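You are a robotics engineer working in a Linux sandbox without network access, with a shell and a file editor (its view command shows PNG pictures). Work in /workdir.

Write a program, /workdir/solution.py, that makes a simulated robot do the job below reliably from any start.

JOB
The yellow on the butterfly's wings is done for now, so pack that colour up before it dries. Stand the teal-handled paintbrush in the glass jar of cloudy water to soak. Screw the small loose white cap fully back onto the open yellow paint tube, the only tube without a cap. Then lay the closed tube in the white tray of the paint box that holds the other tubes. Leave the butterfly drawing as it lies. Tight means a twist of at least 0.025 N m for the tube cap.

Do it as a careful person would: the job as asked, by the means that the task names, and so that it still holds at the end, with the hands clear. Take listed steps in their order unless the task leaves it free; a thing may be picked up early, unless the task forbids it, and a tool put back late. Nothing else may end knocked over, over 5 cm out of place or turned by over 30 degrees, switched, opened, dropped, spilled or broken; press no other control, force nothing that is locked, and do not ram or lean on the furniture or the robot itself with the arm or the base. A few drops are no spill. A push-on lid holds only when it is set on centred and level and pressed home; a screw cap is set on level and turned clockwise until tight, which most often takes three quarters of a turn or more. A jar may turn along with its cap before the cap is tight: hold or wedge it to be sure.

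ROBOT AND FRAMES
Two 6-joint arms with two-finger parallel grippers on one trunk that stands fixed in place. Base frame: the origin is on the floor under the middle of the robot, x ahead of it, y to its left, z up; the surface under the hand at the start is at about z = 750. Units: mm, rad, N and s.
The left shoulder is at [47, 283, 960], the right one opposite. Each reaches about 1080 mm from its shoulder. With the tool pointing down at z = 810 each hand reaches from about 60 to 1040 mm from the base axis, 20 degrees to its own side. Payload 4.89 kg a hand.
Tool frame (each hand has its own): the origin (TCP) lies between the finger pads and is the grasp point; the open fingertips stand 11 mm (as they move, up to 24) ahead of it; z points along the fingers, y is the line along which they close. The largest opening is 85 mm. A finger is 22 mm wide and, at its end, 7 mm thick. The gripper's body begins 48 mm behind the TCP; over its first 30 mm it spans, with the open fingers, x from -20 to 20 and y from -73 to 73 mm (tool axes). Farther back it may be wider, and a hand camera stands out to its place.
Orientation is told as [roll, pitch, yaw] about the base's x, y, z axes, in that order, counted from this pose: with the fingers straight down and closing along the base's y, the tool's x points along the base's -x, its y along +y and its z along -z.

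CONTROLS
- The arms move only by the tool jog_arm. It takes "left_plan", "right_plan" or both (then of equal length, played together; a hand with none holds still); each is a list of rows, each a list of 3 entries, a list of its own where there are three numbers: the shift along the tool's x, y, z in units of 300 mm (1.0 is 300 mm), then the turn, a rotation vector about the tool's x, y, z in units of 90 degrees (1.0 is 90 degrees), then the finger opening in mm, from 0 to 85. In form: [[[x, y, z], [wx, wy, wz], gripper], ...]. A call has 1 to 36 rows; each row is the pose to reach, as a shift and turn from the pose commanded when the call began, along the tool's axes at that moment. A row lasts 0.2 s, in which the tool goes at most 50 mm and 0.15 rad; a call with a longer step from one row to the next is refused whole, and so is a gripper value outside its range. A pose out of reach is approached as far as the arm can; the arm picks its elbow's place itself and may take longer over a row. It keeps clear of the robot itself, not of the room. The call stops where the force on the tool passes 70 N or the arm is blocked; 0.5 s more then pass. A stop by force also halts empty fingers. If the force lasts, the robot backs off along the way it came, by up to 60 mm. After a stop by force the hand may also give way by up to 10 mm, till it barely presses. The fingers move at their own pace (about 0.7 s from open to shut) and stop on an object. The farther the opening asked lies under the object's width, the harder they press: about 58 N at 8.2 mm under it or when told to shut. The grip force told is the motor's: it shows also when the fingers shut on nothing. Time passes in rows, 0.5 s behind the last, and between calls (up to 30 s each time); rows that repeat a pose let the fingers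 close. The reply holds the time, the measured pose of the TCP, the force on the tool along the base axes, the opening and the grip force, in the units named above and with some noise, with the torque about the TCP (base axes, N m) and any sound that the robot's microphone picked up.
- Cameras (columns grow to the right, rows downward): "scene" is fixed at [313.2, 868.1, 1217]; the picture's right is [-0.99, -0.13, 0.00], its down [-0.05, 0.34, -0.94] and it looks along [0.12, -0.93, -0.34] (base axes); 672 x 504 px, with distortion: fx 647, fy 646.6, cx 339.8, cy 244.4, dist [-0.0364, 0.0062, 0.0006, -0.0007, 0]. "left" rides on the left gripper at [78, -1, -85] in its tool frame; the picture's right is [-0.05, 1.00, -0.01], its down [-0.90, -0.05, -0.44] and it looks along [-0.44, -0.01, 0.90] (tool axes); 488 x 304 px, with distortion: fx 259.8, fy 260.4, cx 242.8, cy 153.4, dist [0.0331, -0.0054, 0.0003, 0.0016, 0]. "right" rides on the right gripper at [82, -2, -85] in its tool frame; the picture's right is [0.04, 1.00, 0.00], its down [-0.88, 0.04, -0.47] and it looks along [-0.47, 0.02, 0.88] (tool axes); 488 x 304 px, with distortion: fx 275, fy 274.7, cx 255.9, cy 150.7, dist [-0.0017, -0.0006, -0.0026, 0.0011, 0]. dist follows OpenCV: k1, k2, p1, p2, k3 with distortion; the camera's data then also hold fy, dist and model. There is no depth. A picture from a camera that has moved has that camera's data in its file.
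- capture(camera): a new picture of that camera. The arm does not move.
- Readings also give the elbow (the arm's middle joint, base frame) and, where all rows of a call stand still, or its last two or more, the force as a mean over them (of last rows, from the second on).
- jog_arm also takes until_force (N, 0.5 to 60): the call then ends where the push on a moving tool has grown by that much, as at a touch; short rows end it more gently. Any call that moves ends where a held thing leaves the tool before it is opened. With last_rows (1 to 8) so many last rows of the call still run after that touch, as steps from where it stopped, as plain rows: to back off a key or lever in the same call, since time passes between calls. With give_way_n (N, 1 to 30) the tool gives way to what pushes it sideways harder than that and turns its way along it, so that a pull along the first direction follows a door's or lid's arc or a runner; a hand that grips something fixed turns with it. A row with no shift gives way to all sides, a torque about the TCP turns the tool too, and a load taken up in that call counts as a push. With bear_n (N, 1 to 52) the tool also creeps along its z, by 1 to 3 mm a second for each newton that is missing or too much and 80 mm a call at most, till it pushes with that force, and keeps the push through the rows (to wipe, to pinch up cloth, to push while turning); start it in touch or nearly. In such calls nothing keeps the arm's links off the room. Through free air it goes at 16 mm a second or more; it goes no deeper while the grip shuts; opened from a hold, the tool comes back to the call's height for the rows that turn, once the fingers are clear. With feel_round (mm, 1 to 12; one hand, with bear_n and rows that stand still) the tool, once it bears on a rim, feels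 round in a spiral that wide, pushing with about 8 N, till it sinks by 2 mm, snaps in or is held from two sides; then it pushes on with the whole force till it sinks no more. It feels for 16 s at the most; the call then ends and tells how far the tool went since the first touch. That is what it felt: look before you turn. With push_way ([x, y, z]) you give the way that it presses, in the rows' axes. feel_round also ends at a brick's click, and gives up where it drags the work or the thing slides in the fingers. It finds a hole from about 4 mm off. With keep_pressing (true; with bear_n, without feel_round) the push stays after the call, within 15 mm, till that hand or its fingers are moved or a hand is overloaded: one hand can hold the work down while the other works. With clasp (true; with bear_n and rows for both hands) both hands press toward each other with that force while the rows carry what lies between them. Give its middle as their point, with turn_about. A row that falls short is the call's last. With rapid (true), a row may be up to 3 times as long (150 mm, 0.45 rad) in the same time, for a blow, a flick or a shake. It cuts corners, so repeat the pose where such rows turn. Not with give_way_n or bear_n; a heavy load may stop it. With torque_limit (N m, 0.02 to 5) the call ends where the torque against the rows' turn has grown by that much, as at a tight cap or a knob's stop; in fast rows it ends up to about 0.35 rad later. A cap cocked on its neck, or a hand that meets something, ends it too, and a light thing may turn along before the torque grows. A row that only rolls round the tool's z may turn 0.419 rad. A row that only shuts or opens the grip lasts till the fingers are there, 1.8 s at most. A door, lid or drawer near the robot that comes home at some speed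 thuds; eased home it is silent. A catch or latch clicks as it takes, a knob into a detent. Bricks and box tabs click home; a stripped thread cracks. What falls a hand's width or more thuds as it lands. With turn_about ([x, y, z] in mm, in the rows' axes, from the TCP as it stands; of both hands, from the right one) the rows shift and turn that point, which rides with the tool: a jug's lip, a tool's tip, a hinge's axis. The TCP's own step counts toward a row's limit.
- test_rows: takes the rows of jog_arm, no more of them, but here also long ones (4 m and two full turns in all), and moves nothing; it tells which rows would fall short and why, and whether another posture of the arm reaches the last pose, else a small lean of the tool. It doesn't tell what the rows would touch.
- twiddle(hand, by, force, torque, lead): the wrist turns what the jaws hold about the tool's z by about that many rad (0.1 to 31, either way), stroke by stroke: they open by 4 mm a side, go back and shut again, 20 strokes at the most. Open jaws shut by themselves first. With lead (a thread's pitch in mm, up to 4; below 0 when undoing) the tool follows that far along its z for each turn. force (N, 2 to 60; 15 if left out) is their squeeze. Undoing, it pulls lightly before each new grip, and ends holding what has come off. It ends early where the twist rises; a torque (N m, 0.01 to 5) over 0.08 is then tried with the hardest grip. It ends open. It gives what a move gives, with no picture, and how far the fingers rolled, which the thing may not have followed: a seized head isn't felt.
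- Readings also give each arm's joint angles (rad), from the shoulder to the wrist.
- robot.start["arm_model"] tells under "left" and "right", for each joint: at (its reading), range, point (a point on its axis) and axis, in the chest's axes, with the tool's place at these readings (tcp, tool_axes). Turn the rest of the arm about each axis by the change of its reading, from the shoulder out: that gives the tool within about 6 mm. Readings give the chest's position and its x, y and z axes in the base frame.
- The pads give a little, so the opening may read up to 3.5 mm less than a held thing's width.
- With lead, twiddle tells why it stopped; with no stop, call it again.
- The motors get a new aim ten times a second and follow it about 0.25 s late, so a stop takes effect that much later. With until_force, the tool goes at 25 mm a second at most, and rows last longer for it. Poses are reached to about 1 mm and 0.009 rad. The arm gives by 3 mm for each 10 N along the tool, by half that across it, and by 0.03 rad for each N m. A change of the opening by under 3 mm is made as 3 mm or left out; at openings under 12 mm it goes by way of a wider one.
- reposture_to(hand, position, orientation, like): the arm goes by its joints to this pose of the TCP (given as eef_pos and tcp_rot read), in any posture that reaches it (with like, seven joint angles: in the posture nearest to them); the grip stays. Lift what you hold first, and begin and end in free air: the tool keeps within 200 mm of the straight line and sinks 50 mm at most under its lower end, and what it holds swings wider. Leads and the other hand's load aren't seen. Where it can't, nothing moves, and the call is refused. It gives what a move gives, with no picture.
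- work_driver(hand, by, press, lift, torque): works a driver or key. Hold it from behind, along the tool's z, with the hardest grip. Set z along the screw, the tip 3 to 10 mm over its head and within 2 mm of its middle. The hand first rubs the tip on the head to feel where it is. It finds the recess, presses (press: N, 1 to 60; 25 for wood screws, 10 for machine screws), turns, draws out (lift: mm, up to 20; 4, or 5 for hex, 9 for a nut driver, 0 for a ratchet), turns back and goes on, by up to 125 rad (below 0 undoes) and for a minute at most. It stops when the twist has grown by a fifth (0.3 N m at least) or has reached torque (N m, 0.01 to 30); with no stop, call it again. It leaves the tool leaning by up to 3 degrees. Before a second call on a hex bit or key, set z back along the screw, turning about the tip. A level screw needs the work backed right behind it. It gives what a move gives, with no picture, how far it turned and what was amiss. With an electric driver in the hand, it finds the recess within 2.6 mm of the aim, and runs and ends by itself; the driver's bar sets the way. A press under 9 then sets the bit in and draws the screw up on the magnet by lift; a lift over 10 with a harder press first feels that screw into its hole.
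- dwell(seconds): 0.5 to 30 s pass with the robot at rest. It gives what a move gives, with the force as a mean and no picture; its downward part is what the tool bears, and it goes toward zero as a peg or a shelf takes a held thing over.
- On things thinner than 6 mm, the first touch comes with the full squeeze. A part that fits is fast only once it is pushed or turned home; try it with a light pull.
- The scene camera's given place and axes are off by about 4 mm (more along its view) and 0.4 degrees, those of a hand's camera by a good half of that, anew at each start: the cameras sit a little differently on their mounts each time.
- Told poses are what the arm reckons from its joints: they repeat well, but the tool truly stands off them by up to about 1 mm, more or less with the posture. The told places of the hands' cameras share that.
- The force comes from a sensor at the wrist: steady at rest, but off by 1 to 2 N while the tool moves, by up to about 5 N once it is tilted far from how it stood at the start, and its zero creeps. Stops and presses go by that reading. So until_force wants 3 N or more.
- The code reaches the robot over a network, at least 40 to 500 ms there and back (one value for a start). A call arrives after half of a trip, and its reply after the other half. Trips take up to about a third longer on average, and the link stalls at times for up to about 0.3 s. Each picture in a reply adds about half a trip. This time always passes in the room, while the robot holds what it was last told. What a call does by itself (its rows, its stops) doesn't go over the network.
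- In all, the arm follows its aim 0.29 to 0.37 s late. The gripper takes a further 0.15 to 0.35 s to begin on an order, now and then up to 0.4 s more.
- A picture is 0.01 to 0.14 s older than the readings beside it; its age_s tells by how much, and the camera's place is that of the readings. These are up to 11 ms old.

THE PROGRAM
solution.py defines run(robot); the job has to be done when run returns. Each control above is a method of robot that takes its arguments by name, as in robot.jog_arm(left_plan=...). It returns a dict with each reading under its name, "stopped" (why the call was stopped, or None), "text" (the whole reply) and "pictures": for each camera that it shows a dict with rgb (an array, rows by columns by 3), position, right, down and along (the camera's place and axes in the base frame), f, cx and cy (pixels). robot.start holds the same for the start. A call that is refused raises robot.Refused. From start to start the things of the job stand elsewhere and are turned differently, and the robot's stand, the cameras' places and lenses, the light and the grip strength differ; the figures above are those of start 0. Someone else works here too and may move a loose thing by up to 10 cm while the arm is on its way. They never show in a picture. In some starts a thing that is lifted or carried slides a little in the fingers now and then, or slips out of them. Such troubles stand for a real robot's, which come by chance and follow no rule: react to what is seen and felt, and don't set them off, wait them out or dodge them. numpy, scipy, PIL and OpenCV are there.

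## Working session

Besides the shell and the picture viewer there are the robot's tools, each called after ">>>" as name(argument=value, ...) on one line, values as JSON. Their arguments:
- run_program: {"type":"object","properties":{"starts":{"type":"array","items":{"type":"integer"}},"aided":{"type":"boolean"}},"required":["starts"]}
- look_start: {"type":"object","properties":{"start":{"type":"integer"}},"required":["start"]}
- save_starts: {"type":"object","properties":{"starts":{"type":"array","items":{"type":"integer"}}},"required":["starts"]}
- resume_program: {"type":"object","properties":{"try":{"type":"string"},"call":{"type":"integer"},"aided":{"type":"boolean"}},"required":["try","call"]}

Start 0 reads:
clock: 0.0
left_eef_pos: [589.3, 237.2, 1091.5]
left_tcp_rot: [0.0, 0.0, 0.0]
left_force: [0.0, 0.0, 0.0]
left_wrist_torque: [0.0, 0.0, 0.0]
left_gripper_width: 85.3
left_grasp_force: 0.1
left_joint angles: [0.091, 0.129, 0.0, 1.564, 1.695, 1.571, 0.091]
left_elbow: [114.1, 408.2, 1380.8]
right_eef_pos: [662.6, -294.8, 1070.7]
right_tcp_rot: [0.0, 0.0, 0.002]
right_force: [0.0, 0.0, 0.0]
right_wrist_torque: [0.0, 0.0, 0.0]
right_gripper_width: 85.3
right_grasp_force: 0.0
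right_joint angles: [-0.016, 0.269, 0.0, 1.449, 1.717, 1.571, -0.016]
right_elbow: [173.1, -415.0, 1370.2]
chest position: [0.2, -0.0, 959.9]
chest axes: [[1.0, 0.0004, 0.0], [-0.0004, 1.0, 0.0], [0.0, 0.0, 1.0]]
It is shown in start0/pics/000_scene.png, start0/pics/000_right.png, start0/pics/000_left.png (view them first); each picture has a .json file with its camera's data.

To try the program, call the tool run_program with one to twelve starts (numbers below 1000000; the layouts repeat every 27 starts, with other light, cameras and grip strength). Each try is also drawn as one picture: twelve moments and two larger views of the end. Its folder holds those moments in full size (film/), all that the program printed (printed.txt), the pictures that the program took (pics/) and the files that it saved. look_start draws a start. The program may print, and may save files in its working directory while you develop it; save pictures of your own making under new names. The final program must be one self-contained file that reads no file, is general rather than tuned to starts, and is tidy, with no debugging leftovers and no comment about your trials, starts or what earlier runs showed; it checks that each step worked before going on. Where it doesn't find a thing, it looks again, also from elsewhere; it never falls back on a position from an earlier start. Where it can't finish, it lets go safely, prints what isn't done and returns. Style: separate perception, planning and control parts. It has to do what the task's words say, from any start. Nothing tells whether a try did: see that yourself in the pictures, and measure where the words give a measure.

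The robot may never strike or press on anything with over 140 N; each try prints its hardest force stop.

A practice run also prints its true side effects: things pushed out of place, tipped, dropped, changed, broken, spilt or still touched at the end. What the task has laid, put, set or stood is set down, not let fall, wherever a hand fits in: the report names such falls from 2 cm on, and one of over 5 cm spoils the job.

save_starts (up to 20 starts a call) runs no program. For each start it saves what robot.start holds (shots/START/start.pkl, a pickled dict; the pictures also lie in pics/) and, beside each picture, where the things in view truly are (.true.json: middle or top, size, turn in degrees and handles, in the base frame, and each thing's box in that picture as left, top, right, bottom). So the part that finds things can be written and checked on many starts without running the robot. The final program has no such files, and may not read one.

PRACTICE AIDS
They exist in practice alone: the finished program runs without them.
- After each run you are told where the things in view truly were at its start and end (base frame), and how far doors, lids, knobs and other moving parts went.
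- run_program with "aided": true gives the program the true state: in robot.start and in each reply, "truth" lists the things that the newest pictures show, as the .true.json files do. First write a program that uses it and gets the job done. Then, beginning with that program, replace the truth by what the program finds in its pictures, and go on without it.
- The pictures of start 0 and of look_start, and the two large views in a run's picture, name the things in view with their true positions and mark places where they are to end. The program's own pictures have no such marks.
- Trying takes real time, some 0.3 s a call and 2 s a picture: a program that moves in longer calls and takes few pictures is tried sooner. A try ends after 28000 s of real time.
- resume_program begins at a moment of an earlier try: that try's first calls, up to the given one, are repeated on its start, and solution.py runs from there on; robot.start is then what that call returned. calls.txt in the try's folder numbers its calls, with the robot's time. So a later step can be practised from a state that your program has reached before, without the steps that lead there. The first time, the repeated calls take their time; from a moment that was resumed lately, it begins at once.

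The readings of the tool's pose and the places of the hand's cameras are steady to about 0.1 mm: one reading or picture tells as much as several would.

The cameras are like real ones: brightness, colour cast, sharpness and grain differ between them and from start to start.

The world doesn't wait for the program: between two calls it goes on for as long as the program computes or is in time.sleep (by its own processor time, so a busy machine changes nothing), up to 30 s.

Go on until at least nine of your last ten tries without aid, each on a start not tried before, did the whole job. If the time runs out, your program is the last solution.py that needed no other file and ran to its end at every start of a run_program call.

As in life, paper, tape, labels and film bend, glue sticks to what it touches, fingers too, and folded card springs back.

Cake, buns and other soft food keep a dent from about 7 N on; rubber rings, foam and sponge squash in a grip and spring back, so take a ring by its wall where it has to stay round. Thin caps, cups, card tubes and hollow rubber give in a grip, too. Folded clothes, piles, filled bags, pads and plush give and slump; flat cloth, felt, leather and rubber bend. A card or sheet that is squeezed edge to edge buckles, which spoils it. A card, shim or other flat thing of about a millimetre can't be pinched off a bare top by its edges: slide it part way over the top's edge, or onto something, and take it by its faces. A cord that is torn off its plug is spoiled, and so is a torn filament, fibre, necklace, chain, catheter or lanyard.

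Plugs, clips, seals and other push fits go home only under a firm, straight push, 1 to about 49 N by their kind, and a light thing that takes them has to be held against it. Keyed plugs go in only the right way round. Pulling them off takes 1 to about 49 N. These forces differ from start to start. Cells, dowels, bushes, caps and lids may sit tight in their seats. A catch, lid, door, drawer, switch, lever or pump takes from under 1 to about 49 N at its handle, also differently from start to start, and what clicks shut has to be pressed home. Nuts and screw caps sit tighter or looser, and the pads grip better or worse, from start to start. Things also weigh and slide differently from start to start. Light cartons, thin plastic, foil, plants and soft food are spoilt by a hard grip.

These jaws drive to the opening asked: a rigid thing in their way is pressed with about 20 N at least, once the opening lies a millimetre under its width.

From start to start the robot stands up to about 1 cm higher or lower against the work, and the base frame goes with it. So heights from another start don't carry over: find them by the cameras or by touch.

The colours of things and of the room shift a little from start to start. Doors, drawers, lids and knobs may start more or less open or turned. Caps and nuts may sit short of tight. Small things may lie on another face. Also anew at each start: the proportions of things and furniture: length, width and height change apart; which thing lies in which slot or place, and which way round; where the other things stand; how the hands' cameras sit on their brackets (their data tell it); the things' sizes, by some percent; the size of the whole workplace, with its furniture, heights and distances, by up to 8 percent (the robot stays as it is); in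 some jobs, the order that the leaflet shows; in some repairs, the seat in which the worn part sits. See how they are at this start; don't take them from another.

```bash
cd /workdir; ls -laR . | head -50; cat start0/pics/*.json; nproc; free -g; python3 -c "import cv2, scipy, numpy; print(cv2.__version__, scipy.__version__, numpy.__version__)"
```

```text
.:
total 16
drwxr-xr-x  4 agent agent 4096 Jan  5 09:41 .
drwxr-xr-x 22 root  root  4096 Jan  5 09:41 ..
drwxr-xr-x  2 agent agent 4096 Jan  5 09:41 pics
drwxr-xr-x  3 agent agent 4096 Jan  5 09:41 start0

./pics:
total 8
drwxr-xr-x 2 agent agent 4096 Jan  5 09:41 .
drwxr-xr-x 4 agent agent 4096 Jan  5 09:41 ..

./start0:
total 12
drwxr-xr-x 3 agent agent 4096 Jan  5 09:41 .
drwxr-xr-x 4 agent agent 4096 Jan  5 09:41 ..
drwxr-xr-x 2 agent agent 4096 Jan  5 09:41 pics

./start0/pics:
total 800
drwxr-xr-x 2 agent agent   4096 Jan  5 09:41 .
drwxr-xr-x 3 agent agent   4096 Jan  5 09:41 ..
-rw-r--r-- 1 agent agent    274 Jan  1  1970 000_left.json
-rw-r--r-- 1 agent agent 193370 Jan  1  1970 000_left.png
-rw-r--r-- 1 agent agent    278 Jan  1  1970 000_right.json
-rw-r--r-- 1 agent agent 212294 Jan  1  1970 000_right.png
-rw-r--r-- 1 agent agent    276 Jan  1  1970 000_scene.json
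-rw-r--r-- 1 agent agent 389090 Jan  1  1970 000_scene.png
{"position": [510.7, 236.4, 1177.3], "right": [0.0529, 0.9985, 0.0117], "down": [0.8965, -0.0527, 0.4398], "along": [0.4398, -0.0128, -0.898], "f": 259.8, "cx": 242.8, "cy": 153.4, "fy": 260.4, "dist": [0.0331, -0.0054, 0.0003, 0.0016, 0], "model": "radial", "age_s": 0.032}{"position": [580.3, -296.5, 1155.3], "right": [-0.0428, 0.9991, -0.0013], "down": [0.8791, 0.0382, 0.4752], "along": [0.4749, 0.0192, -0.8799], "f": 275.0, "cx": 255.9, "cy": 150.7, "fy": 274.7, "dist": [-0.0017, -0.0006, -0.0026, 0.0011, 0], "model": "radial", "age_s": 0.027}{"position": [313.2, 868.1, 1217.0], "right": [-0.9911, -0.1328, 0.0], "down": [-0.0456, 0.3405, -0.9391], "along": [0.1247, -0.9308, -0.3436], "f": 647.0, "cx": 339.8, "cy": 244.4, "fy": 646.6, "dist": [-0.0364, 0.0062, 0.0006, -0.0007, 0], "model": "radial", "age_s": 0.018}2
               total        used        free      shared  buff/cache   available
Mem:               3           0           3           0           0           3
Swap:              0           0           0
4.12.0 1.16.1 2.3.5
```

View /workdir/start0/pics/000_scene.png

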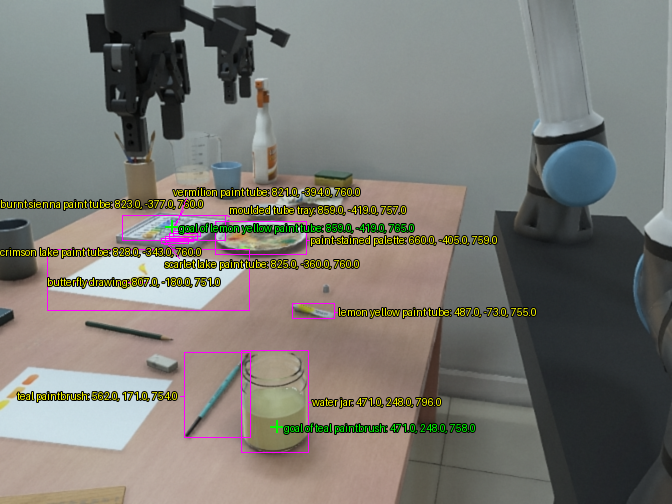

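View /workdir/start0/pics/000_right.png

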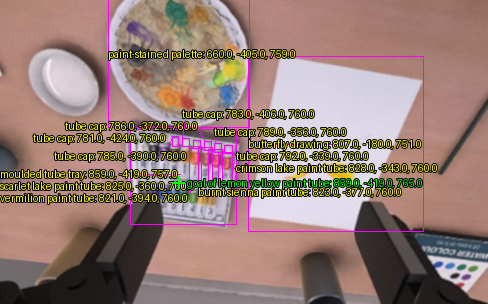

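View /workdir/start0/pics/000_left.png

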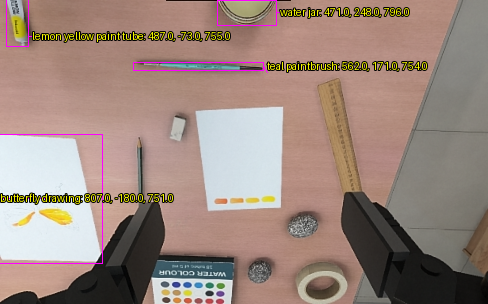

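>>> save_starts(starts=[0,1,2,3,4,5,6,7,8,9,10,11,12,13,14,15,16])

```text
shots/0: start.pkl, pics/000_scene.true.json, pics/000_right.true.json, pics/000_left.true.json
shots/1: start.pkl, pics/000_scene.true.json, pics/000_right.true.json, pics/000_left.true.json
shots/2: start.pkl, pics/000_scene.true.json, pics/000_right.true.json, pics/000_left.true.json
shots/3: start.pkl, pics/000_scene.true.json, pics/000_right.true.json, pics/000_left.true.json
shots/4: start.pkl, pics/000_scene.true.json, pics/000_right.true.json, pics/000_left.true.json
shots/5: start.pkl, pics/000_scene.true.json, pics/000_right.true.json, pics/000_left.true.json
shots/6: start.pkl, pics/000_scene.true.json, pics/000_right.true.json, pics/000_left.true.json
shots/7: start.pkl, pics/000_scene.true.json, pics/000_right.true.json, pics/000_left.true.json
shots/8: start.pkl, pics/000_scene.true.json, pics/000_right.true.json, pics/000_left.true.json
shots/9: start.pkl, pics/000_scene.true.json, pics/000_right.true.json, pics/000_left.true.json
shots/10: start.pkl, pics/000_scene.true.json, pics/000_right.true.json, pics/000_left.true.json
shots/11: start.pkl, pics/000_scene.true.json, pics/000_right.true.json, pics/000_left.true.json
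shots/12: start.pkl, pics/000_scene.true.json, pics/000_right.true.json, pics/000_left.true.json
shots/13: start.pkl, pics/000_scene.true.json, pics/000_right.true.json, pics/000_left.true.json
shots/14: start.pkl, pics/000_scene.true.json, pics/000_right.true.json, pics/000_left.true.json
shots/15: start.pkl, pics/000_scene.true.json, pics/000_right.true.json, pics/000_left.true.json
shots/16: start.pkl, pics/000_scene.true.json, pics/000_right.true.json, pics/000_left.true.json
```

```bash
cd /workdir; ls shots shots/0 shots/0/pics; for c in scene right left; do cat shots/0/pics/000_$c.true.json; echo; done; python3 -c "
import pickle
s=pickle.load(open('shots/0/start.pkl','rb'))
for k,v in s.items():
    if k=='pictures':
        for c,p in v.items(): print(c,{a:(b if a!='rgb' else b.shape) for a,b in p.items()})
    else: print(k,repr(v))
"
```

```text
shots:
0
1
10
11
12
13
14
15
16
2
3
4
5
6
7
8
9

shots/0:
pics
start.pkl

shots/0/pics:
000_left.json
000_left.png
000_left.true.json
000_right.json
000_right.png
000_right.true.json
000_scene.json
000_scene.png
000_scene.true.json
{"time_s": 0.0, "things": [{"name": "teal paintbrush", "centre": [562.0, 171.0, 754.0], "size": [7.0, 7.0, 200.0], "yaw": -5.0, "tilt": 90, "foot_top_z": [750.0, 758.0], "box": [184, 352, 250, 437]}, {"name": "water jar", "centre": [471.0, 248.0, 796.0], "size": [74.0, 74.0, 92.0], "yaw": -57.0, "tilt": 0, "foot_top_z": [750.0, 842.0], "box": [241, 350, 308, 452]}, {"name": "lemon yellow paint tube", "centre": [487.0, -73.0, 755.0], "size": [20.0, 14.0, 70.0], "yaw": -97.0, "tilt": 84, "foot_top_z": [744.0, 766.0], "box": [292, 303, 334, 318]}, {"name": "moulded tube tray", "centre": [859.0, -419.0, 757.0], "size": [169.0, 172.0, 12.0], "yaw": -97.0, "tilt": 0, "foot_top_z": [751.0, 764.0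], "box": [122, 215, 225, 240]}, {"name": "butterfly drawing", "centre": [807.0, -180.0, 751.0], "corners": [[942.0, -302.0, 751.0], [967.0, -94.0, 751.0], [672.0, -58.0, 751.0], [647.0, -267.0, 751.0]], "top_z": 751.0, "own_corners": [[672.0, -58.0, 751.0], [647.0, -267.0, 751.0], [942.0, -302.0, 751.0], [967.0, -94.0, 751.0]], "lies_open": 1.0, "box": [47, 249, 249, 310]}, {"name": "paint-stained palette", "centre": [660.0, -405.0, 759.0], "size": [189.0, 189.0, 17.0], "yaw": -79.0, "tilt": 0, "foot_top_z": [750.0, 767.0], "box": [215, 221, 306, 254]}, {"name": "tube cap", "centre": [792.0, -339.0, 760.0], "size": [11.0, 11.0, 12.0], "yaw": 83.0, "tilt": 90, "foot_top_z": [753.0, 767.0]}, {"name": "tube cap", "centre": [789.0, -356.0, 760.0], "size": [11.0, 11.0, 12.0], "yaw": 83.0, "tilt": 90, "foot_top_z": [753.0, 767.0]}, {"name": "tube cap", "centre": [786.0, -372.0, 760.0], "size": [11.0, 11.0, 12.0], "yaw": 83.0, "tilt": 90, "foot_top_z": [753.0, 767.0]}, {"name": "tube cap", "centre": [785.0, -390.0, 760.0], "size": [11.0, 11.0, 12.0], "yaw": 83.0, "tilt": 90, "foot_top_z": [753.0, 767.0]}, {"name": "tube cap", "centre": [783.0, -406.0, 760.0], "size": [11.0, 11.0, 12.0], "yaw": 83.0, "tilt": 90, "foot_top_z": [753.0, 767.0]}, {"name": "crimson lake paint tube", "centre": [828.0, -343.0, 760.0], "size": [20.0, 14.0, 70.0], "yaw": 83.0, "tilt": 90, "foot_top_z": [750.0, 769.0], "box": [161, 238, 188, 243]}, {"name": "scarlet lake paint tube", "centre": [825.0, -360.0, 760.0], "size": [20.0, 14.0, 70.0], "yaw": 83.0, "tilt": 90, "foot_top_z": [750.0, 769.0], "box": [165, 236, 193, 241]}, {"name": "tube cap", "centre": [781.0, -424.0, 760.0], "size": [11.0, 11.0, 12.0], "yaw": 83.0, "tilt": 90, "foot_top_z": [753.0, 767.0]}, {"name": "burnt sienna paint tube", "centre":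 [823.0, -377.0, 760.0], "size": [20.0, 14.0, 70.0], "yaw": 83.0, "tilt": 90, "foot_top_z": [750.0, 769.0], "box": [169, 233, 197, 239]}, {"name": "vermilion paint tube", "centre": [821.0, -394.0, 760.0], "size": [20.0, 14.0, 70.0], "yaw": 83.0, "tilt": 90, "foot_top_z": [750.0, 769.0], "box": [173, 231, 200, 236]}]}
{"time_s": 0.0, "things": [{"name": "teal paintbrush", "centre": [562.0, 171.0, 754.0], "size": [7.0, 7.0, 200.0], "yaw": -5.0, "tilt": 90, "foot_top_z": [750.0, 758.0]}, {"name": "water jar", "centre": [471.0, 248.0, 796.0], "size": [74.0, 74.0, 92.0], "yaw": -57.0, "tilt": 0, "foot_top_z": [750.0, 842.0]}, {"name": "lemon yellow paint tube", "centre": [487.0, -73.0, 755.0], "size": [20.0, 14.0, 70.0], "yaw": -97.0, "tilt": 84, "foot_top_z": [744.0, 766.0]}, {"name": "moulded tube tray", "centre": [859.0, -419.0, 757.0], "size": [169.0, 172.0, 12.0], "yaw": -97.0, "tilt": 0, "foot_top_z": [751.0, 764.0], "box": [130, 129, 236, 224]}, {"name": "butterfly drawing", "centre": [807.0, -180.0, 751.0], "corners": [[942.0, -302.0, 751.0], [967.0, -94.0, 751.0], [672.0, -58.0, 751.0], [647.0, -267.0, 751.0]], "top_z": 751.0, "own_corners": [[672.0, -58.0, 751.0], [647.0, -267.0, 751.0], [942.0, -302.0, 751.0], [967.0, -94.0, 751.0]], "lies_open": 1.0, "box": [248, 56, 423, 231]}, {"name": "paint-stained palette", "centre": [660.0, -405.0, 759.0], "size": [189.0, 189.0, 17.0], "yaw": -79.0, "tilt": 0, "foot_top_z": [750.0, 767.0], "box": [108, -14, 249, 127]}, {"name": "tube cap", "centre": [792.0, -339.0, 760.0], "size": [11.0, 11.0, 12.0], "yaw": 83.0, "tilt": 90, "foot_top_z": [753.0, 767.0], "box": [224, 145, 232, 153]}, {"name": "tube cap", "centre": [789.0, -356.0, 760.0], "size": [11.0, 11.0, 12.0], "yaw": 83.0, "tilt": 90, "foot_top_z": [753.0, 767.0], "box":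 [214, 143, 221, 152]}, {"name": "tube cap", "centre": [786.0, -372.0, 760.0], "size": [11.0, 11.0, 12.0], "yaw": 83.0, "tilt": 90, "foot_top_z": [753.0, 767.0], "box": [204, 141, 211, 150]}, {"name": "tube cap", "centre": [785.0, -390.0, 760.0], "size": [11.0, 11.0, 12.0], "yaw": 83.0, "tilt": 90, "foot_top_z": [753.0, 767.0], "box": [193, 140, 200, 148]}, {"name": "tube cap", "centre": [783.0, -406.0, 760.0], "size": [11.0, 11.0, 12.0], "yaw": 83.0, "tilt": 90, "foot_top_z": [753.0, 767.0], "box": [182, 138, 189, 146]}, {"name": "crimson lake paint tube", "centre": [828.0, -343.0, 760.0], "size": [20.0, 14.0, 70.0], "yaw": 83.0, "tilt": 90, "foot_top_z": [750.0, 769.0], "box": [218, 152, 232, 185]}, {"name": "scarlet lake paint tube", "centre": [825.0, -360.0, 760.0], "size": [20.0, 14.0, 70.0], "yaw": 83.0, "tilt": 90, "foot_top_z": [750.0, 769.0], "box": [208, 149, 222, 182]}, {"name": "tube cap", "centre": [781.0, -424.0, 760.0], "size": [11.0, 11.0, 12.0], "yaw": 83.0, "tilt": 90, "foot_top_z": [753.0, 767.0], "box": [172, 136, 178, 146]}, {"name": "burnt sienna paint tube", "centre": [823.0, -377.0, 760.0], "size": [20.0, 14.0, 70.0], "yaw": 83.0, "tilt": 90, "foot_top_z": [750.0, 769.0], "box": [198, 147, 212, 181]}, {"name": "vermilion paint tube", "centre": [821.0, -394.0, 760.0], "size": [20.0, 14.0, 70.0], "yaw": 83.0, "tilt": 90, "foot_top_z": [750.0, 769.0], "box": [189, 146, 201, 180]}]}
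{"time_s": 0.0, "things": [{"name": "teal paintbrush", "centre": [562.0, 171.0, 754.0], "size": [7.0, 7.0, 200.0], "yaw": -5.0, "tilt": 90, "foot_top_z": [750.0, 758.0], "box": [133, 62, 263, 70]}, {"name": "water jar", "centre": [471.0, 248.0, 796.0], "size": [74.0, 74.0, 92.0], "yaw": -57.0, "tilt": 0, "foot_top_z": [750.0, 842.0], "box": [217, 0, 276, 25]}, {"name": "lemon yellow paint tube", "centre": [487.0, -73.0, 755.0], "size": [20.0, 14.0, 70.0], "yaw": -97.0, "tilt": 84, "foot_top_z": [744.0, 766.0], "box": [6, -2, 28, 46]}, {"name": "moulded tube tray", "centre": [859.0, -419.0, 757.0], "size": [169.0, 172.0, 12.0], "yaw": -97.0, "tilt": 0, "foot_top_z": [751.0, 764.0]}, {"name": "butterfly drawing", "centre": [807.0, -180.0, 751.0], "corners": [[942.0, -302.0, 751.0], [967.0, -94.0, 751.0], [672.0, -58.0, 751.0], [647.0, -267.0, 751.0]], "top_z": 751.0, "own_corners": [[672.0, -58.0, 751.0], [647.0, -267.0, 751.0], [942.0, -302.0, 751.0], [967.0, -94.0, 751.0]], "lies_open": 1.0, "box": [-2, 134, 102, 263]}, {"name": "paint-stained palette", "centre": [660.0, -405.0, 759.0], "size": [189.0, 189.0, 17.0], "yaw": -79.0, "tilt": 0, "foot_top_z": [750.0, 767.0]}, {"name": "tube cap", "centre": [792.0, -339.0, 760.0], "size": [11.0, 11.0, 12.0], "yaw": 83.0, "tilt": 90, "foot_top_z": [753.0, 767.0]}, {"name": "tube cap", "centre": [789.0, -356.0, 760.0], "size": [11.0, 11.0, 12.0], "yaw": 83.0, "tilt": 90, "foot_top_z": [753.0, 767.0]}, {"name": "tube cap", "centre": [786.0, -372.0, 760.0], "size": [11.0, 11.0, 12.0], "yaw": 83.0, "tilt": 90, "foot_top_z": [753.0, 767.0]}, {"name": "tube cap", "centre": [785.0, -390.0, 760.0], "size": [11.0, 11.0, 12.0], "yaw": 83.0, "tilt": 90, "foot_top_z": [753.0, 767.0]}, {"name": "tube cap", "centre": [783.0, -406.0, 760.0],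 "size": [11.0, 11.0, 12.0], "yaw": 83.0, "tilt": 90, "foot_top_z": [753.0, 767.0]}, {"name": "crimson lake paint tube", "centre": [828.0, -343.0, 760.0], "size": [20.0, 14.0, 70.0], "yaw": 83.0, "tilt": 90, "foot_top_z": [750.0, 769.0]}, {"name": "scarlet lake paint tube", "centre": [825.0, -360.0, 760.0], "size": [20.0, 14.0, 70.0], "yaw": 83.0, "tilt": 90, "foot_top_z": [750.0, 769.0]}, {"name": "tube cap", "centre": [781.0, -424.0, 760.0], "size": [11.0, 11.0, 12.0], "yaw": 83.0, "tilt": 90, "foot_top_z": [753.0, 767.0]}, {"name": "burnt sienna paint tube", "centre": [823.0, -377.0, 760.0], "size": [20.0, 14.0, 70.0], "yaw": 83.0, "tilt": 90, "foot_top_z": [750.0, 769.0]}, {"name": "vermilion paint tube", "centre": [821.0, -394.0, 760.0], "size": [20.0, 14.0, 70.0], "yaw": 83.0, "tilt": 90, "foot_top_z": [750.0, 769.0]}]}
stopped None
text 'clock: 0.0\nleft_eef_pos: [589.3, 237.2, 1091.5]\nleft_tcp_rot: [0.0, 0.0, 0.0]\nleft_force: [0.0, 0.0, 0.0]\nleft_wrist_torque: [0.0, 0.0, 0.0]\nleft_gripper_width: 85.3\nleft_grasp_force: 0.1\nleft_joint angles: [0.091, 0.129, 0.0, 1.564, 1.695, 1.571, 0.091]\nleft_elbow: [114.1, 408.2, 1380.8]\nright_eef_pos: [662.6, -294.8, 1070.7]\nright_tcp_rot: [0.0, 0.0, 0.002]\nright_force: [0.0, 0.0, 0.0]\nright_wrist_torque: [0.0, 0.0, 0.0]\nright_gripper_width: 85.3\nright_grasp_force: 0.0\nright_joint angles: [-0.016, 0.269, 0.0, 1.449, 1.717, 1.571, -0.016]\nright_elbow: [173.1, -415.0, 1370.2]\nchest position: [0.2, -0.0, 959.9]\nchest axes: [[1.0, 0.0004, 0.0], [-0.0004, 1.0, 0.0], [0.0, 0.0, 1.0]]'
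clock 0.0
left_eef_pos [589.3, 237.2, 1091.5]
left_tcp_rot [0.0, 0.0, 0.0]
left_force [0.0, 0.0, 0.0]
left_wrist_torque [0.0, 0.0, 0.0]
left_gripper_width 85.3
left_grasp_force 0.1
left_joint angles [0.091, 0.129, 0.0, 1.564, 1.695, 1.571, 0.091]
left_elbow [114.1, 408.2, 1380.8]
right_eef_pos [662.6, -294.8, 1070.7]
right_tcp_rot [0.0, 0.0, 0.002]
right_force [0.0, 0.0, 0.0]
right_wrist_torque [0.0, 0.0, 0.0]
right_gripper_width 85.3
right_grasp_force 0.0
right_joint angles [-0.016, 0.269, 0.0, 1.449, 1.717, 1.571, -0.016]
right_elbow [173.1, -415.0, 1370.2]
chest position [0.2, -0.0, 959.9]
chest axes [[1.0, 0.0004, 0.0], [-0.0004, 1.0, 0.0], [0.0, 0.0, 1.0]]
scene {'position': array([ 313.2,  868.1, 1217. ]), 'right': array([-0.9911, -0.1328,  0.    ]), 'down': array([-0.0456,  0.3405, -0.9391]), 'along': array([ 0.1247, -0.9308, -0.3436]), 'f': 647.0, 'cx': 339.8, 'cy': 244.4, 'fy': 646.6, 'dist': array([-0.0364,  0.0062,  0.0006, -0.0007,  0.    ]), 'model': 'radial', 'age_s': 0.018, 'rgb': (504, 672, 3)}
right {'position': array([ 580.3, -296.5, 1155.3]), 'right': array([-0.0428,  0.9991, -0.0013]), 'down': array([0.8791, 0.0382, 0.4752]), 'along': array([ 0.4749,  0.0192, -0.8799]), 'f': 275.0, 'cx': 255.9, 'cy': 150.7, 'fy': 274.7, 'dist': array([-0.0017, -0.0006, -0.0026,  0.0011,  0.    ]), 'model': 'radial', 'age_s': 0.027, 'rgb': (304, 488, 3)}
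left {'position': array([ 510.7,  236.4, 1177.3]), 'right': array([0.0529, 0.9985, 0.0117]), 'down': array([ 0.8965, -0.0527,  0.4398]), 'along': array([ 0.4398, -0.0128, -0.898 ]), 'f': 259.8, 'cx': 242.8, 'cy': 153.4, 'fy': 260.4, 'dist': array([ 0.0331, -0.0054,  0.0003,  0.0016,  0.    ]), 'model': 'radial', 'age_s': 0.032, 'rgb': (304, 488, 3)}
arm_model {'left': {'at': [0.09111, 0.12933, 0.0, 1.56469, 1.69419, 1.5708, 0.09128], 'range': [[-2.96706, 2.96706], [-1.65806, 1.95477], [0.0, 0.0], [0.03491, 2.86234], [-1.15192, 4.76475], [-2.96706, 2.96706], [-3.05433, 3.05433]], 'point': [[60.0, 420.0, 0.0], [47.4, 282.6, 0.0], [47.4, 282.6, 0.0], [113.9, 408.0, 421.5], [501.3, 372.6, 373.3], [489.8, 246.1, 373.3], [589.4, 237.0, 273.3]], 'axis': [[0.0, 0.0, -1.0], [0.0911, 0.9958, 0.0], [0.0, 0.0, 0.0], [0.0911, 0.9958, 0.0], [-0.0911, -0.9958, 0.0], [0.9958, -0.0911, 0.0002], [-0.0002, 0.0001, 1.0]], 'slides': [False, False, False, False, False, False, False], 'tcp': [589.4, 237.0, 131.3], 'tool_axes': [[-1.0, -0.0001, -0.0002], [-0.0001, 1.0, -0.0001], [0.0002, -0.0001, -1.0]]}, 'right': {'at': [-0.01501, 0.26826, 0.0, 1.44897, 1.71758, 1.57062, -0.01606], 'range': [[-2.96706, 2.96706], [-1.65806, 1.95477], [0.0, 0.0], [0.03491, 2.86234], [-1.15192, 4.76475], [-2.96706, 2.96706], [-3.05433, 3.05433]], 'point': [[60.0, -420.0, 0.0], [62.1, -282.0, 0.0], [62.1, -282.0, 0.0], [172.7, -414.7, 409.8], [560.5, -420.5, 352.6], [562.4, -293.5, 352.6], [662.4, -295.0, 252.7]], 'axis': [[0.0, 0.0, 1.0], [0.015, 0.9999, 0.0], [0.0, 0.0, 0.0], [0.015, 0.9999, 0.0], [-0.015, -0.9999, 0.0], [-0.9999, 0.015, -0.0003], [0.0003, 0.0001, -1.0]], 'slides': [False, False, False, False, False, False, False], 'tcp': [662.5, -295.0, 110.6], 'tool_axes': [[-1.0, -0.001, -0.0003], [-0.001, 1.0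, 0.0001], [0.0003, 0.0001, -1.0]]}}
```

```bash
cd /workdir; python3 -c "
import json,glob
for s in range(17):
    seen={}
    for c in ['scene','left','right']:
        for t in json.load(open(f'shots/{s}/pics/000_{c}.true.json'))['things']:
            seen[(t['name'],tuple(t['centre']))]=t
    print('---',s)
    for (n,c),t in seen.items():
        if 'paint tube' in n and 'lemon' not in n: continue
        if n=='tube cap' and t['tilt']==90: continue
        print('  ',n,c,t.get('size'),t.get('yaw'),t.get('tilt'),t.get('foot_top_z'))
"
python3 -c "
from PIL import Image
for k in range(3):
    W=Image.new('RGB',(672*3,504*2))
    for i in range(6):
        s=k*6+i
        if s<17: W.paste(Image.open(f'/workdir/shots/{s}/pics/000_scene.png'),(672*(i%3),504*(i//3)))
    W.save(f'/tmp/m{k}.png')
"
```

```text
--- 0
   teal paintbrush (562.0, 171.0, 754.0) [7.0, 7.0, 200.0] -5.0 90 [750.0, 758.0]
   water jar (471.0, 248.0, 796.0) [74.0, 74.0, 92.0] -57.0 0 [750.0, 842.0]
   lemon yellow paint tube (487.0, -73.0, 755.0) [20.0, 14.0, 70.0] -97.0 84 [744.0, 766.0]
   moulded tube tray (859.0, -419.0, 757.0) [169.0, 172.0, 12.0] -97.0 0 [751.0, 764.0]
   butterfly drawing (807.0, -180.0, 751.0) None None None None
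   paint-stained palette (660.0, -405.0, 759.0) [189.0, 189.0, 17.0] -79.0 0 [750.0, 767.0]
--- 1
   teal paintbrush (487.0, 275.0, 745.0) [7.0, 7.0, 200.0] 6.0 90 [741.0, 749.0]
   water jar (378.0, 449.0, 788.0) [74.0, 74.0, 92.0] 40.0 0 [742.0, 834.0]
   lemon yellow paint tube (464.0, 20.0, 746.0) [20.0, 14.0, 70.0] -86.0 85 [735.0, 758.0]
   moulded tube tray (896.0, -243.0, 749.0) [169.0, 172.0, 12.0] -85.0 0 [743.0, 755.0]
   butterfly drawing (798.0, -20.0, 742.0) None None None None
   tube cap (492.0, -73.0, 748.0) [11.0, 11.0, 12.0] -48.0 0 [742.0, 754.0]
   eraser (656.0, 251.0, 747.0) [42.0, 20.0, 11.0] -71.0 0 [742.0, 753.0]
   colour test sheet (648.0, 368.0, 742.0) None None None None
   paint-stained palette (706.0, -268.0, 750.0) [189.0, 189.0, 17.0] -119.0 0 [742.0, 759.0]
--- 2
   teal paintbrush (491.0, 249.0, 754.0) [7.0, 7.0, 200.0] 3.0 90 [750.0, 758.0]
   water jar (365.0, 330.0, 797.0) [74.0, 74.0, 92.0] 100.0 0 [751.0, 843.0]
   lemon yellow paint tube (452.0, -3.0, 756.0) [20.0, 14.0, 70.0] -89.0 85 [744.0, 767.0]
   moulded tube tray (868.0, -293.0, 758.0) [169.0, 172.0, 12.0] -89.0 0 [752.0, 764.0]
   butterfly drawing (783.0, -64.0, 751.0) None None None None
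   tube cap (458.0, -102.0, 757.0) [11.0, 11.0, 12.0] -45.0 0 [751.0, 763.0]
   paint-stained palette (677.0, -315.0, 759.0) [189.0, 189.0, 17.0] -63.0 0 [751.0, 768.0]
   eraser (543.0, 175.0, 756.0) [42.0, 20.0, 11.0] -64.0 0 [751.0, 762.0]
--- 3
   teal paintbrush (519.0, 318.0, 759.0) [7.0, 7.0, 200.0] -172.0 90 [755.0, 763.0]
   water jar (411.0, 272.0, 801.0) [74.0, 74.0, 92.0] -175.0 0 [755.0, 847.0]
   lemon yellow paint tube (481.0, 64.0, 760.0) [20.0, 14.0, 70.0] -85.0 85 [748.0, 772.0]
   moulded tube tray (909.0, -207.0, 763.0) [169.0, 172.0, 12.0] -86.0 0 [756.0, 769.0]
   butterfly drawing (814.0, 18.0, 756.0) None None None None
   eraser (667.0, 275.0, 761.0) [42.0, 20.0, 11.0] -72.0 0 [755.0, 766.0]
   colour test sheet (670.0, 408.0, 756.0) None None None None
   sketching pencil (718.0, 221.0, 759.0) [8.0, 7.0, 158.0] -91.0 90 [755.0, 763.0]
   tube cap (498.0, -47.0, 762.0) [11.0, 11.0, 12.0] -47.0 0 [755.0, 768.0]
   paint-stained palette (707.0, -231.0, 764.0) [189.0, 189.0, 17.0] -79.0 0 [755.0, 773.0]
   ruler (630.0, 617.0, 757.0) [293.0, 32.0, 3.0] 6.0 0 [756.0, 758.0]
--- 4
   teal paintbrush (535.0, 237.0, 756.0) [7.0, 7.0, 200.0] 3.0 90 [752.0, 759.0]
   water jar (414.0, 106.0, 798.0) [74.0, 74.0, 92.0] 10.0 0 [752.0, 844.0]
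   lemon yellow paint tube (495.0, -16.0, 757.0) [20.0, 14.0, 70.0] -89.0 85 [745.0, 769.0]
   moulded tube tray (910.0, -307.0, 759.0) [169.0, 172.0, 12.0] -89.0 0 [753.0, 765.0]
   butterfly drawing (826.0, -77.0, 753.0) None None None None
   paint-stained palette (712.0, -325.0, 761.0) [189.0, 189.0, 17.0] -77.0 0 [752.0, 769.0]
   eraser (649.0, 203.0, 758.0) [42.0, 20.0, 11.0] -112.0 0 [752.0, 763.0]
   mixing dish (722.0, -497.0, 763.0) [94.0, 92.0, 21.0] -65.0 0 [752.0, 774.0]
--- 5
   teal paintbrush (571.0, 176.0, 753.0) [7.0, 7.0, 200.0] 177.0 90 [748.0, 758.0]
   water jar (504.0, 404.0, 796.0) [74.0, 74.0, 92.0] 39.0 0 [750.0, 842.0]
   lemon yellow paint tube (489.0, -66.0, 755.0) [20.0, 14.0, 70.0] -96.0 85 [743.0, 767.0]
   moulded tube tray (858.0, -414.0, 757.0) [169.0, 172.0, 12.0] -97.0 0 [751.0, 763.0]
   butterfly drawing (808.0, -175.0, 750.0) None None None None
   tube cap (504.0, -166.0, 756.0) [11.0, 11.0, 12.0] -138.0 0 [750.0, 762.0]
   eraser (637.0, 89.0, 755.0) [42.0, 20.0, 11.0] -105.0 0 [750.0, 761.0]
   colour test sheet (740.0, 235.0, 750.0) None None None None
   paint-stained palette (666.0, -400.0, 759.0) [189.0, 189.0, 17.0] -139.0 0 [750.0, 767.0]
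--- 6
   teal paintbrush (501.0, 214.0, 750.0) [7.0, 7.0, 200.0] 1.0 90 [746.0, 753.0]
   water jar (293.0, 386.0, 792.0) [74.0, 74.0, 92.0] 1.0 0 [746.0, 838.0]
   lemon yellow paint tube (455.0, -36.0, 751.0) [20.0, 14.0, 70.0] -90.0 85 [739.0, 763.0]
   moulded tube tray (860.0, -340.0, 753.0) [169.0, 172.0, 12.0] -91.0 0 [747.0, 759.0]
   butterfly drawing (783.0, -108.0, 747.0) None None None None
   tube cap (467.0, -127.0, 752.0) [11.0, 11.0, 12.0] -60.0 0 [746.0, 758.0]
   colour test sheet (670.0, 292.0, 747.0) None None None None
   eraser (567.0, 174.0, 752.0) [42.0, 20.0, 11.0] -96.0 0 [746.0, 757.0]
   paint-stained palette (660.0, -353.0, 755.0) [189.0, 189.0, 17.0] -49.0 0 [746.0, 763.0]
   stone paperweight (796.0, 417.0, 760.0) [63.0, 52.0, 27.0] -49.0 0 [746.0, 773.0]
--- 7
   teal paintbrush (527.0, 216.0, 753.0) [7.0, 7.0, 200.0] -5.0 90 [749.0, 757.0]
   water jar (361.0, 265.0, 796.0) [74.0, 74.0, 92.0] -38.0 0 [750.0, 842.0]
   lemon yellow paint tube (457.0, -30.0, 755.0) [20.0, 14.0, 70.0] -97.0 85 [743.0, 766.0]
   moulded tube tray (833.0, -370.0, 757.0) [169.0, 172.0, 12.0] -96.0 0 [751.0, 763.0]
   butterfly drawing (778.0, -131.0, 750.0) None None None None
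   tube cap (465.0, -136.0, 756.0) [11.0, 11.0, 12.0] -127.0 0 [750.0, 762.0]
   eraser (599.0, 165.0, 755.0) [42.0, 20.0, 11.0] -78.0 0 [750.0, 761.0]
   paint-stained palette (635.0, -376.0, 758.0) [189.0, 189.0, 17.0] -135.0 0 [750.0, 767.0]
   colour test sheet (703.0, 278.0, 750.0) None None None None
--- 8
   teal paintbrush (489.0, 245.0, 757.0) [7.0, 7.0, 200.0] 2.0 90 [753.0, 761.0]
   water jar (359.0, 227.0, 800.0) [74.0, 74.0, 92.0] 98.0 0 [754.0, 846.0]
   lemon yellow paint tube (446.0, -6.0, 759.0) [20.0, 14.0, 70.0] -90.0 85 [747.0, 770.0]
   moulded tube tray (856.0, -304.0, 761.0) [169.0, 172.0, 12.0] -90.0 0 [755.0, 767.0]
   butterfly drawing (776.0, -73.0, 754.0) None None None None
   paint-stained palette (653.0, -318.0, 762.0) [189.0, 189.0, 17.0] -114.0 0 [754.0, 771.0]
--- 9
   teal paintbrush (526.0, 241.0, 744.0) [7.0, 7.0, 200.0] -178.0 90 [739.0, 749.0]
   water jar (406.0, 258.0, 787.0) [74.0, 74.0, 92.0] -24.0 0 [741.0, 833.0]
   lemon yellow paint tube (464.0, -6.0, 745.0) [20.0, 14.0, 70.0] -90.0 84 [734.0, 756.0]
   moulded tube tray (858.0, -325.0, 748.0) [169.0, 172.0, 12.0] -93.0 0 [742.0, 754.0]
   butterfly drawing (789.0, -91.0, 741.0) None None None None
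   paint-stained palette (656.0, -323.0, 749.0) [189.0, 189.0, 17.0] -147.0 0 [741.0, 758.0]
--- 10
   teal paintbrush (495.0, 285.0, 756.0) [7.0, 7.0, 200.0] 4.0 90 [752.0, 760.0]
   water jar (382.0, 350.0, 799.0) [74.0, 74.0, 92.0] 48.0 0 [753.0, 845.0]
   lemon yellow paint tube (463.0, 31.0, 757.0) [20.0, 14.0, 70.0] -89.0 85 [746.0, 769.0]
   moulded tube tray (883.0, -249.0, 760.0) [169.0, 172.0, 12.0] -88.0 0 [754.0, 766.0]
   butterfly drawing (794.0, -22.0, 753.0) None None None None
   colour test sheet (660.0, 372.0, 753.0) None None None None
   eraser (582.0, 243.0, 758.0) [42.0, 20.0, 11.0] -49.0 0 [753.0, 764.0]
   ruler (624.0, 558.0, 754.0) [296.0, 32.0, 3.0] 19.0 0 [753.0, 756.0]
   tube cap (467.0, -62.0, 759.0) [11.0, 11.0, 12.0] -122.0 0 [753.0, 765.0]
   sketching pencil (703.0, 184.0, 756.0) [8.0, 7.0, 158.0] -92.0 90 [753.0, 760.0]
   stone paperweight (773.0, 546.0, 766.0) [66.0, 55.0, 26.0] -48.0 0 [753.0, 779.0]
   paint-stained palette (686.0, -272.0, 761.0) [189.0, 189.0, 17.0] -45.0 0 [753.0, 770.0]
   stone paperweight (873.0, 425.0, 766.0) [66.0, 55.0, 26.0] -36.0 0 [753.0, 779.0]
--- 11
   teal paintbrush (512.0, 305.0, 747.0) [7.0, 7.0, 200.0] 6.0 90 [742.0, 752.0]
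   water jar (377.0, 304.0, 790.0) [74.0, 74.0, 92.0] 21.0 0 [744.0, 836.0]
   lemon yellow paint tube (476.0, 51.0, 748.0) [20.0, 14.0, 70.0] -87.0 85 [737.0, 760.0]
   moulded tube tray (901.0, -226.0, 751.0) [169.0, 172.0, 12.0] -87.0 0 [745.0, 757.0]
   butterfly drawing (809.0, 1.0, 744.0) None None None None
   eraser (571.0, 246.0, 749.0) [42.0, 20.0, 11.0] -19.0 0 [744.0, 755.0]
   tube cap (505.0, -41.0, 750.0) [11.0, 11.0, 12.0] -139.0 0 [744.0, 756.0]
   colour test sheet (671.0, 393.0, 744.0) None None None None
   sketching pencil (716.0, 206.0, 747.0) [8.0, 7.0, 158.0] -91.0 90 [744.0, 751.0]
   paint-stained palette (713.0, -243.0, 752.0) [189.0, 189.0, 17.0] -145.0 0 [744.0, 761.0]
--- 12
   teal paintbrush (542.0, 237.0, 763.0) [7.0, 7.0, 200.0] 0.0 90 [759.0, 767.0]
   water jar (400.0, 233.0, 806.0) [74.0, 74.0, 92.0] 31.0 0 [760.0, 852.0]
   lemon yellow paint tube (491.0, -14.0, 765.0) [20.0, 14.0, 70.0] -91.0 85 [753.0, 776.0]
   moulded tube tray (891.0, -325.0, 767.0) [169.0, 172.0, 12.0] -92.0 0 [761.0, 773.0]
   butterfly drawing (818.0, -91.0, 760.0) None None None None
   paint-stained palette (695.0, -322.0, 768.0) [189.0, 189.0, 17.0] -89.0 0 [760.0, 777.0]
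   tube cap (506.0, -117.0, 766.0) [11.0, 11.0, 12.0] -89.0 0 [760.0, 772.0]
--- 13
   teal paintbrush (542.0, 155.0, 758.0) [7.0, 7.0, 200.0] -5.0 90 [754.0, 762.0]
   water jar (551.0, 387.0, 801.0) [74.0, 74.0, 92.0] 64.0 0 [755.0, 847.0]
   lemon yellow paint tube (471.0, -89.0, 759.0) [20.0, 14.0, 70.0] -96.0 85 [748.0, 771.0]
   moulded tube tray (843.0, -433.0, 762.0) [169.0, 172.0, 12.0] -97.0 0 [756.0, 768.0]
   butterfly drawing (790.0, -194.0, 755.0) None None None None
   tube cap (463.0, -196.0, 761.0) [11.0, 11.0, 12.0] -93.0 0 [755.0, 767.0]
   eraser (593.0, 98.0, 760.0) [42.0, 20.0, 11.0] -48.0 0 [755.0, 766.0]
   paint-stained palette (644.0, -422.0, 763.0) [189.0, 189.0, 17.0] -80.0 0 [755.0, 772.0]
   colour test sheet (719.0, 216.0, 755.0) None None None None
   sketching pencil (732.0, 24.0, 758.0) [8.0, 7.0, 158.0] -101.0 90 [755.0, 762.0]
--- 14
   teal paintbrush (493.0, 229.0, 751.0) [7.0, 7.0, 200.0] -2.0 90 [746.0, 756.0]
   water jar (330.0, 427.0, 793.0) [74.0, 74.0, 92.0] 2.0 0 [747.0, 839.0]
   lemon yellow paint tube (425.0, -19.0, 752.0) [20.0, 14.0, 70.0] -94.0 85 [740.0, 764.0]
   moulded tube tray (812.0, -346.0, 754.0) [169.0, 172.0, 12.0] -94.0 0 [748.0, 760.0]
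   butterfly drawing (749.0, -110.0, 748.0) None None None None
   eraser (553.0, 167.0, 753.0) [42.0, 20.0, 11.0] -98.0 0 [747.0, 758.0]
   colour test sheet (661.0, 296.0, 748.0) None None None None
   tube cap (422.0, -119.0, 753.0) [11.0, 11.0, 12.0] -97.0 0 [747.0, 759.0]
   paint-stained palette (621.0, -342.0, 756.0) [189.0, 189.0, 17.0] -114.0 0 [747.0, 764.0]
   sketching pencil (682.0, 105.0, 751.0) [8.0, 7.0, 158.0] -99.0 90 [747.0, 754.0]
--- 15
   teal paintbrush (549.0, 249.0, 755.0) [7.0, 7.0, 200.0] -177.0 90 [749.0, 760.0]
   water jar (377.0, 291.0, 797.0) [74.0, 74.0, 92.0] -140.0 0 [751.0, 843.0]
   lemon yellow paint tube (490.0, 0.0, 756.0) [20.0, 14.0, 70.0] -88.0 85 [744.0, 768.0]
   moulded tube tray (892.0, -310.0, 758.0) [169.0, 172.0, 12.0] -91.0 0 [752.0, 764.0]
   butterfly drawing (818.0, -77.0, 752.0) None None None None
   paint-stained palette (689.0, -327.0, 760.0) [189.0, 189.0, 17.0] -79.0 0 [751.0, 768.0]
   tube cap (495.0, -98.0, 757.0) [11.0, 11.0, 12.0] -52.0 0 [751.0, 763.0]
--- 16
   teal paintbrush (548.0, 199.0, 752.0) [7.0, 7.0, 200.0] 176.0 90 [747.0, 757.0]
   water jar (377.0, 222.0, 794.0) [74.0, 74.0, 92.0] 119.0 0 [748.0, 840.0]
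   lemon yellow paint tube (462.0, -41.0, 753.0) [20.0, 14.0, 70.0] -97.0 85 [741.0, 765.0]
   moulded tube tray (824.0, -397.0, 755.0) [169.0, 172.0, 12.0] -98.0 0 [749.0, 761.0]
   butterfly drawing (778.0, -157.0, 749.0) None None None None
   paint-stained palette (627.0, -391.0, 757.0) [189.0, 189.0, 17.0] -60.0 0 [748.0, 765.0]
   colour test sheet (718.0, 254.0, 749.0) None None None None
   eraser (625.0, 142.0, 754.0) [42.0, 20.0, 11.0] -120.0 0 [748.0, 759.0]
   tube cap (466.0, -153.0, 754.0) [11.0, 11.0, 12.0] -45.0 0 [748.0, 760.0]
```

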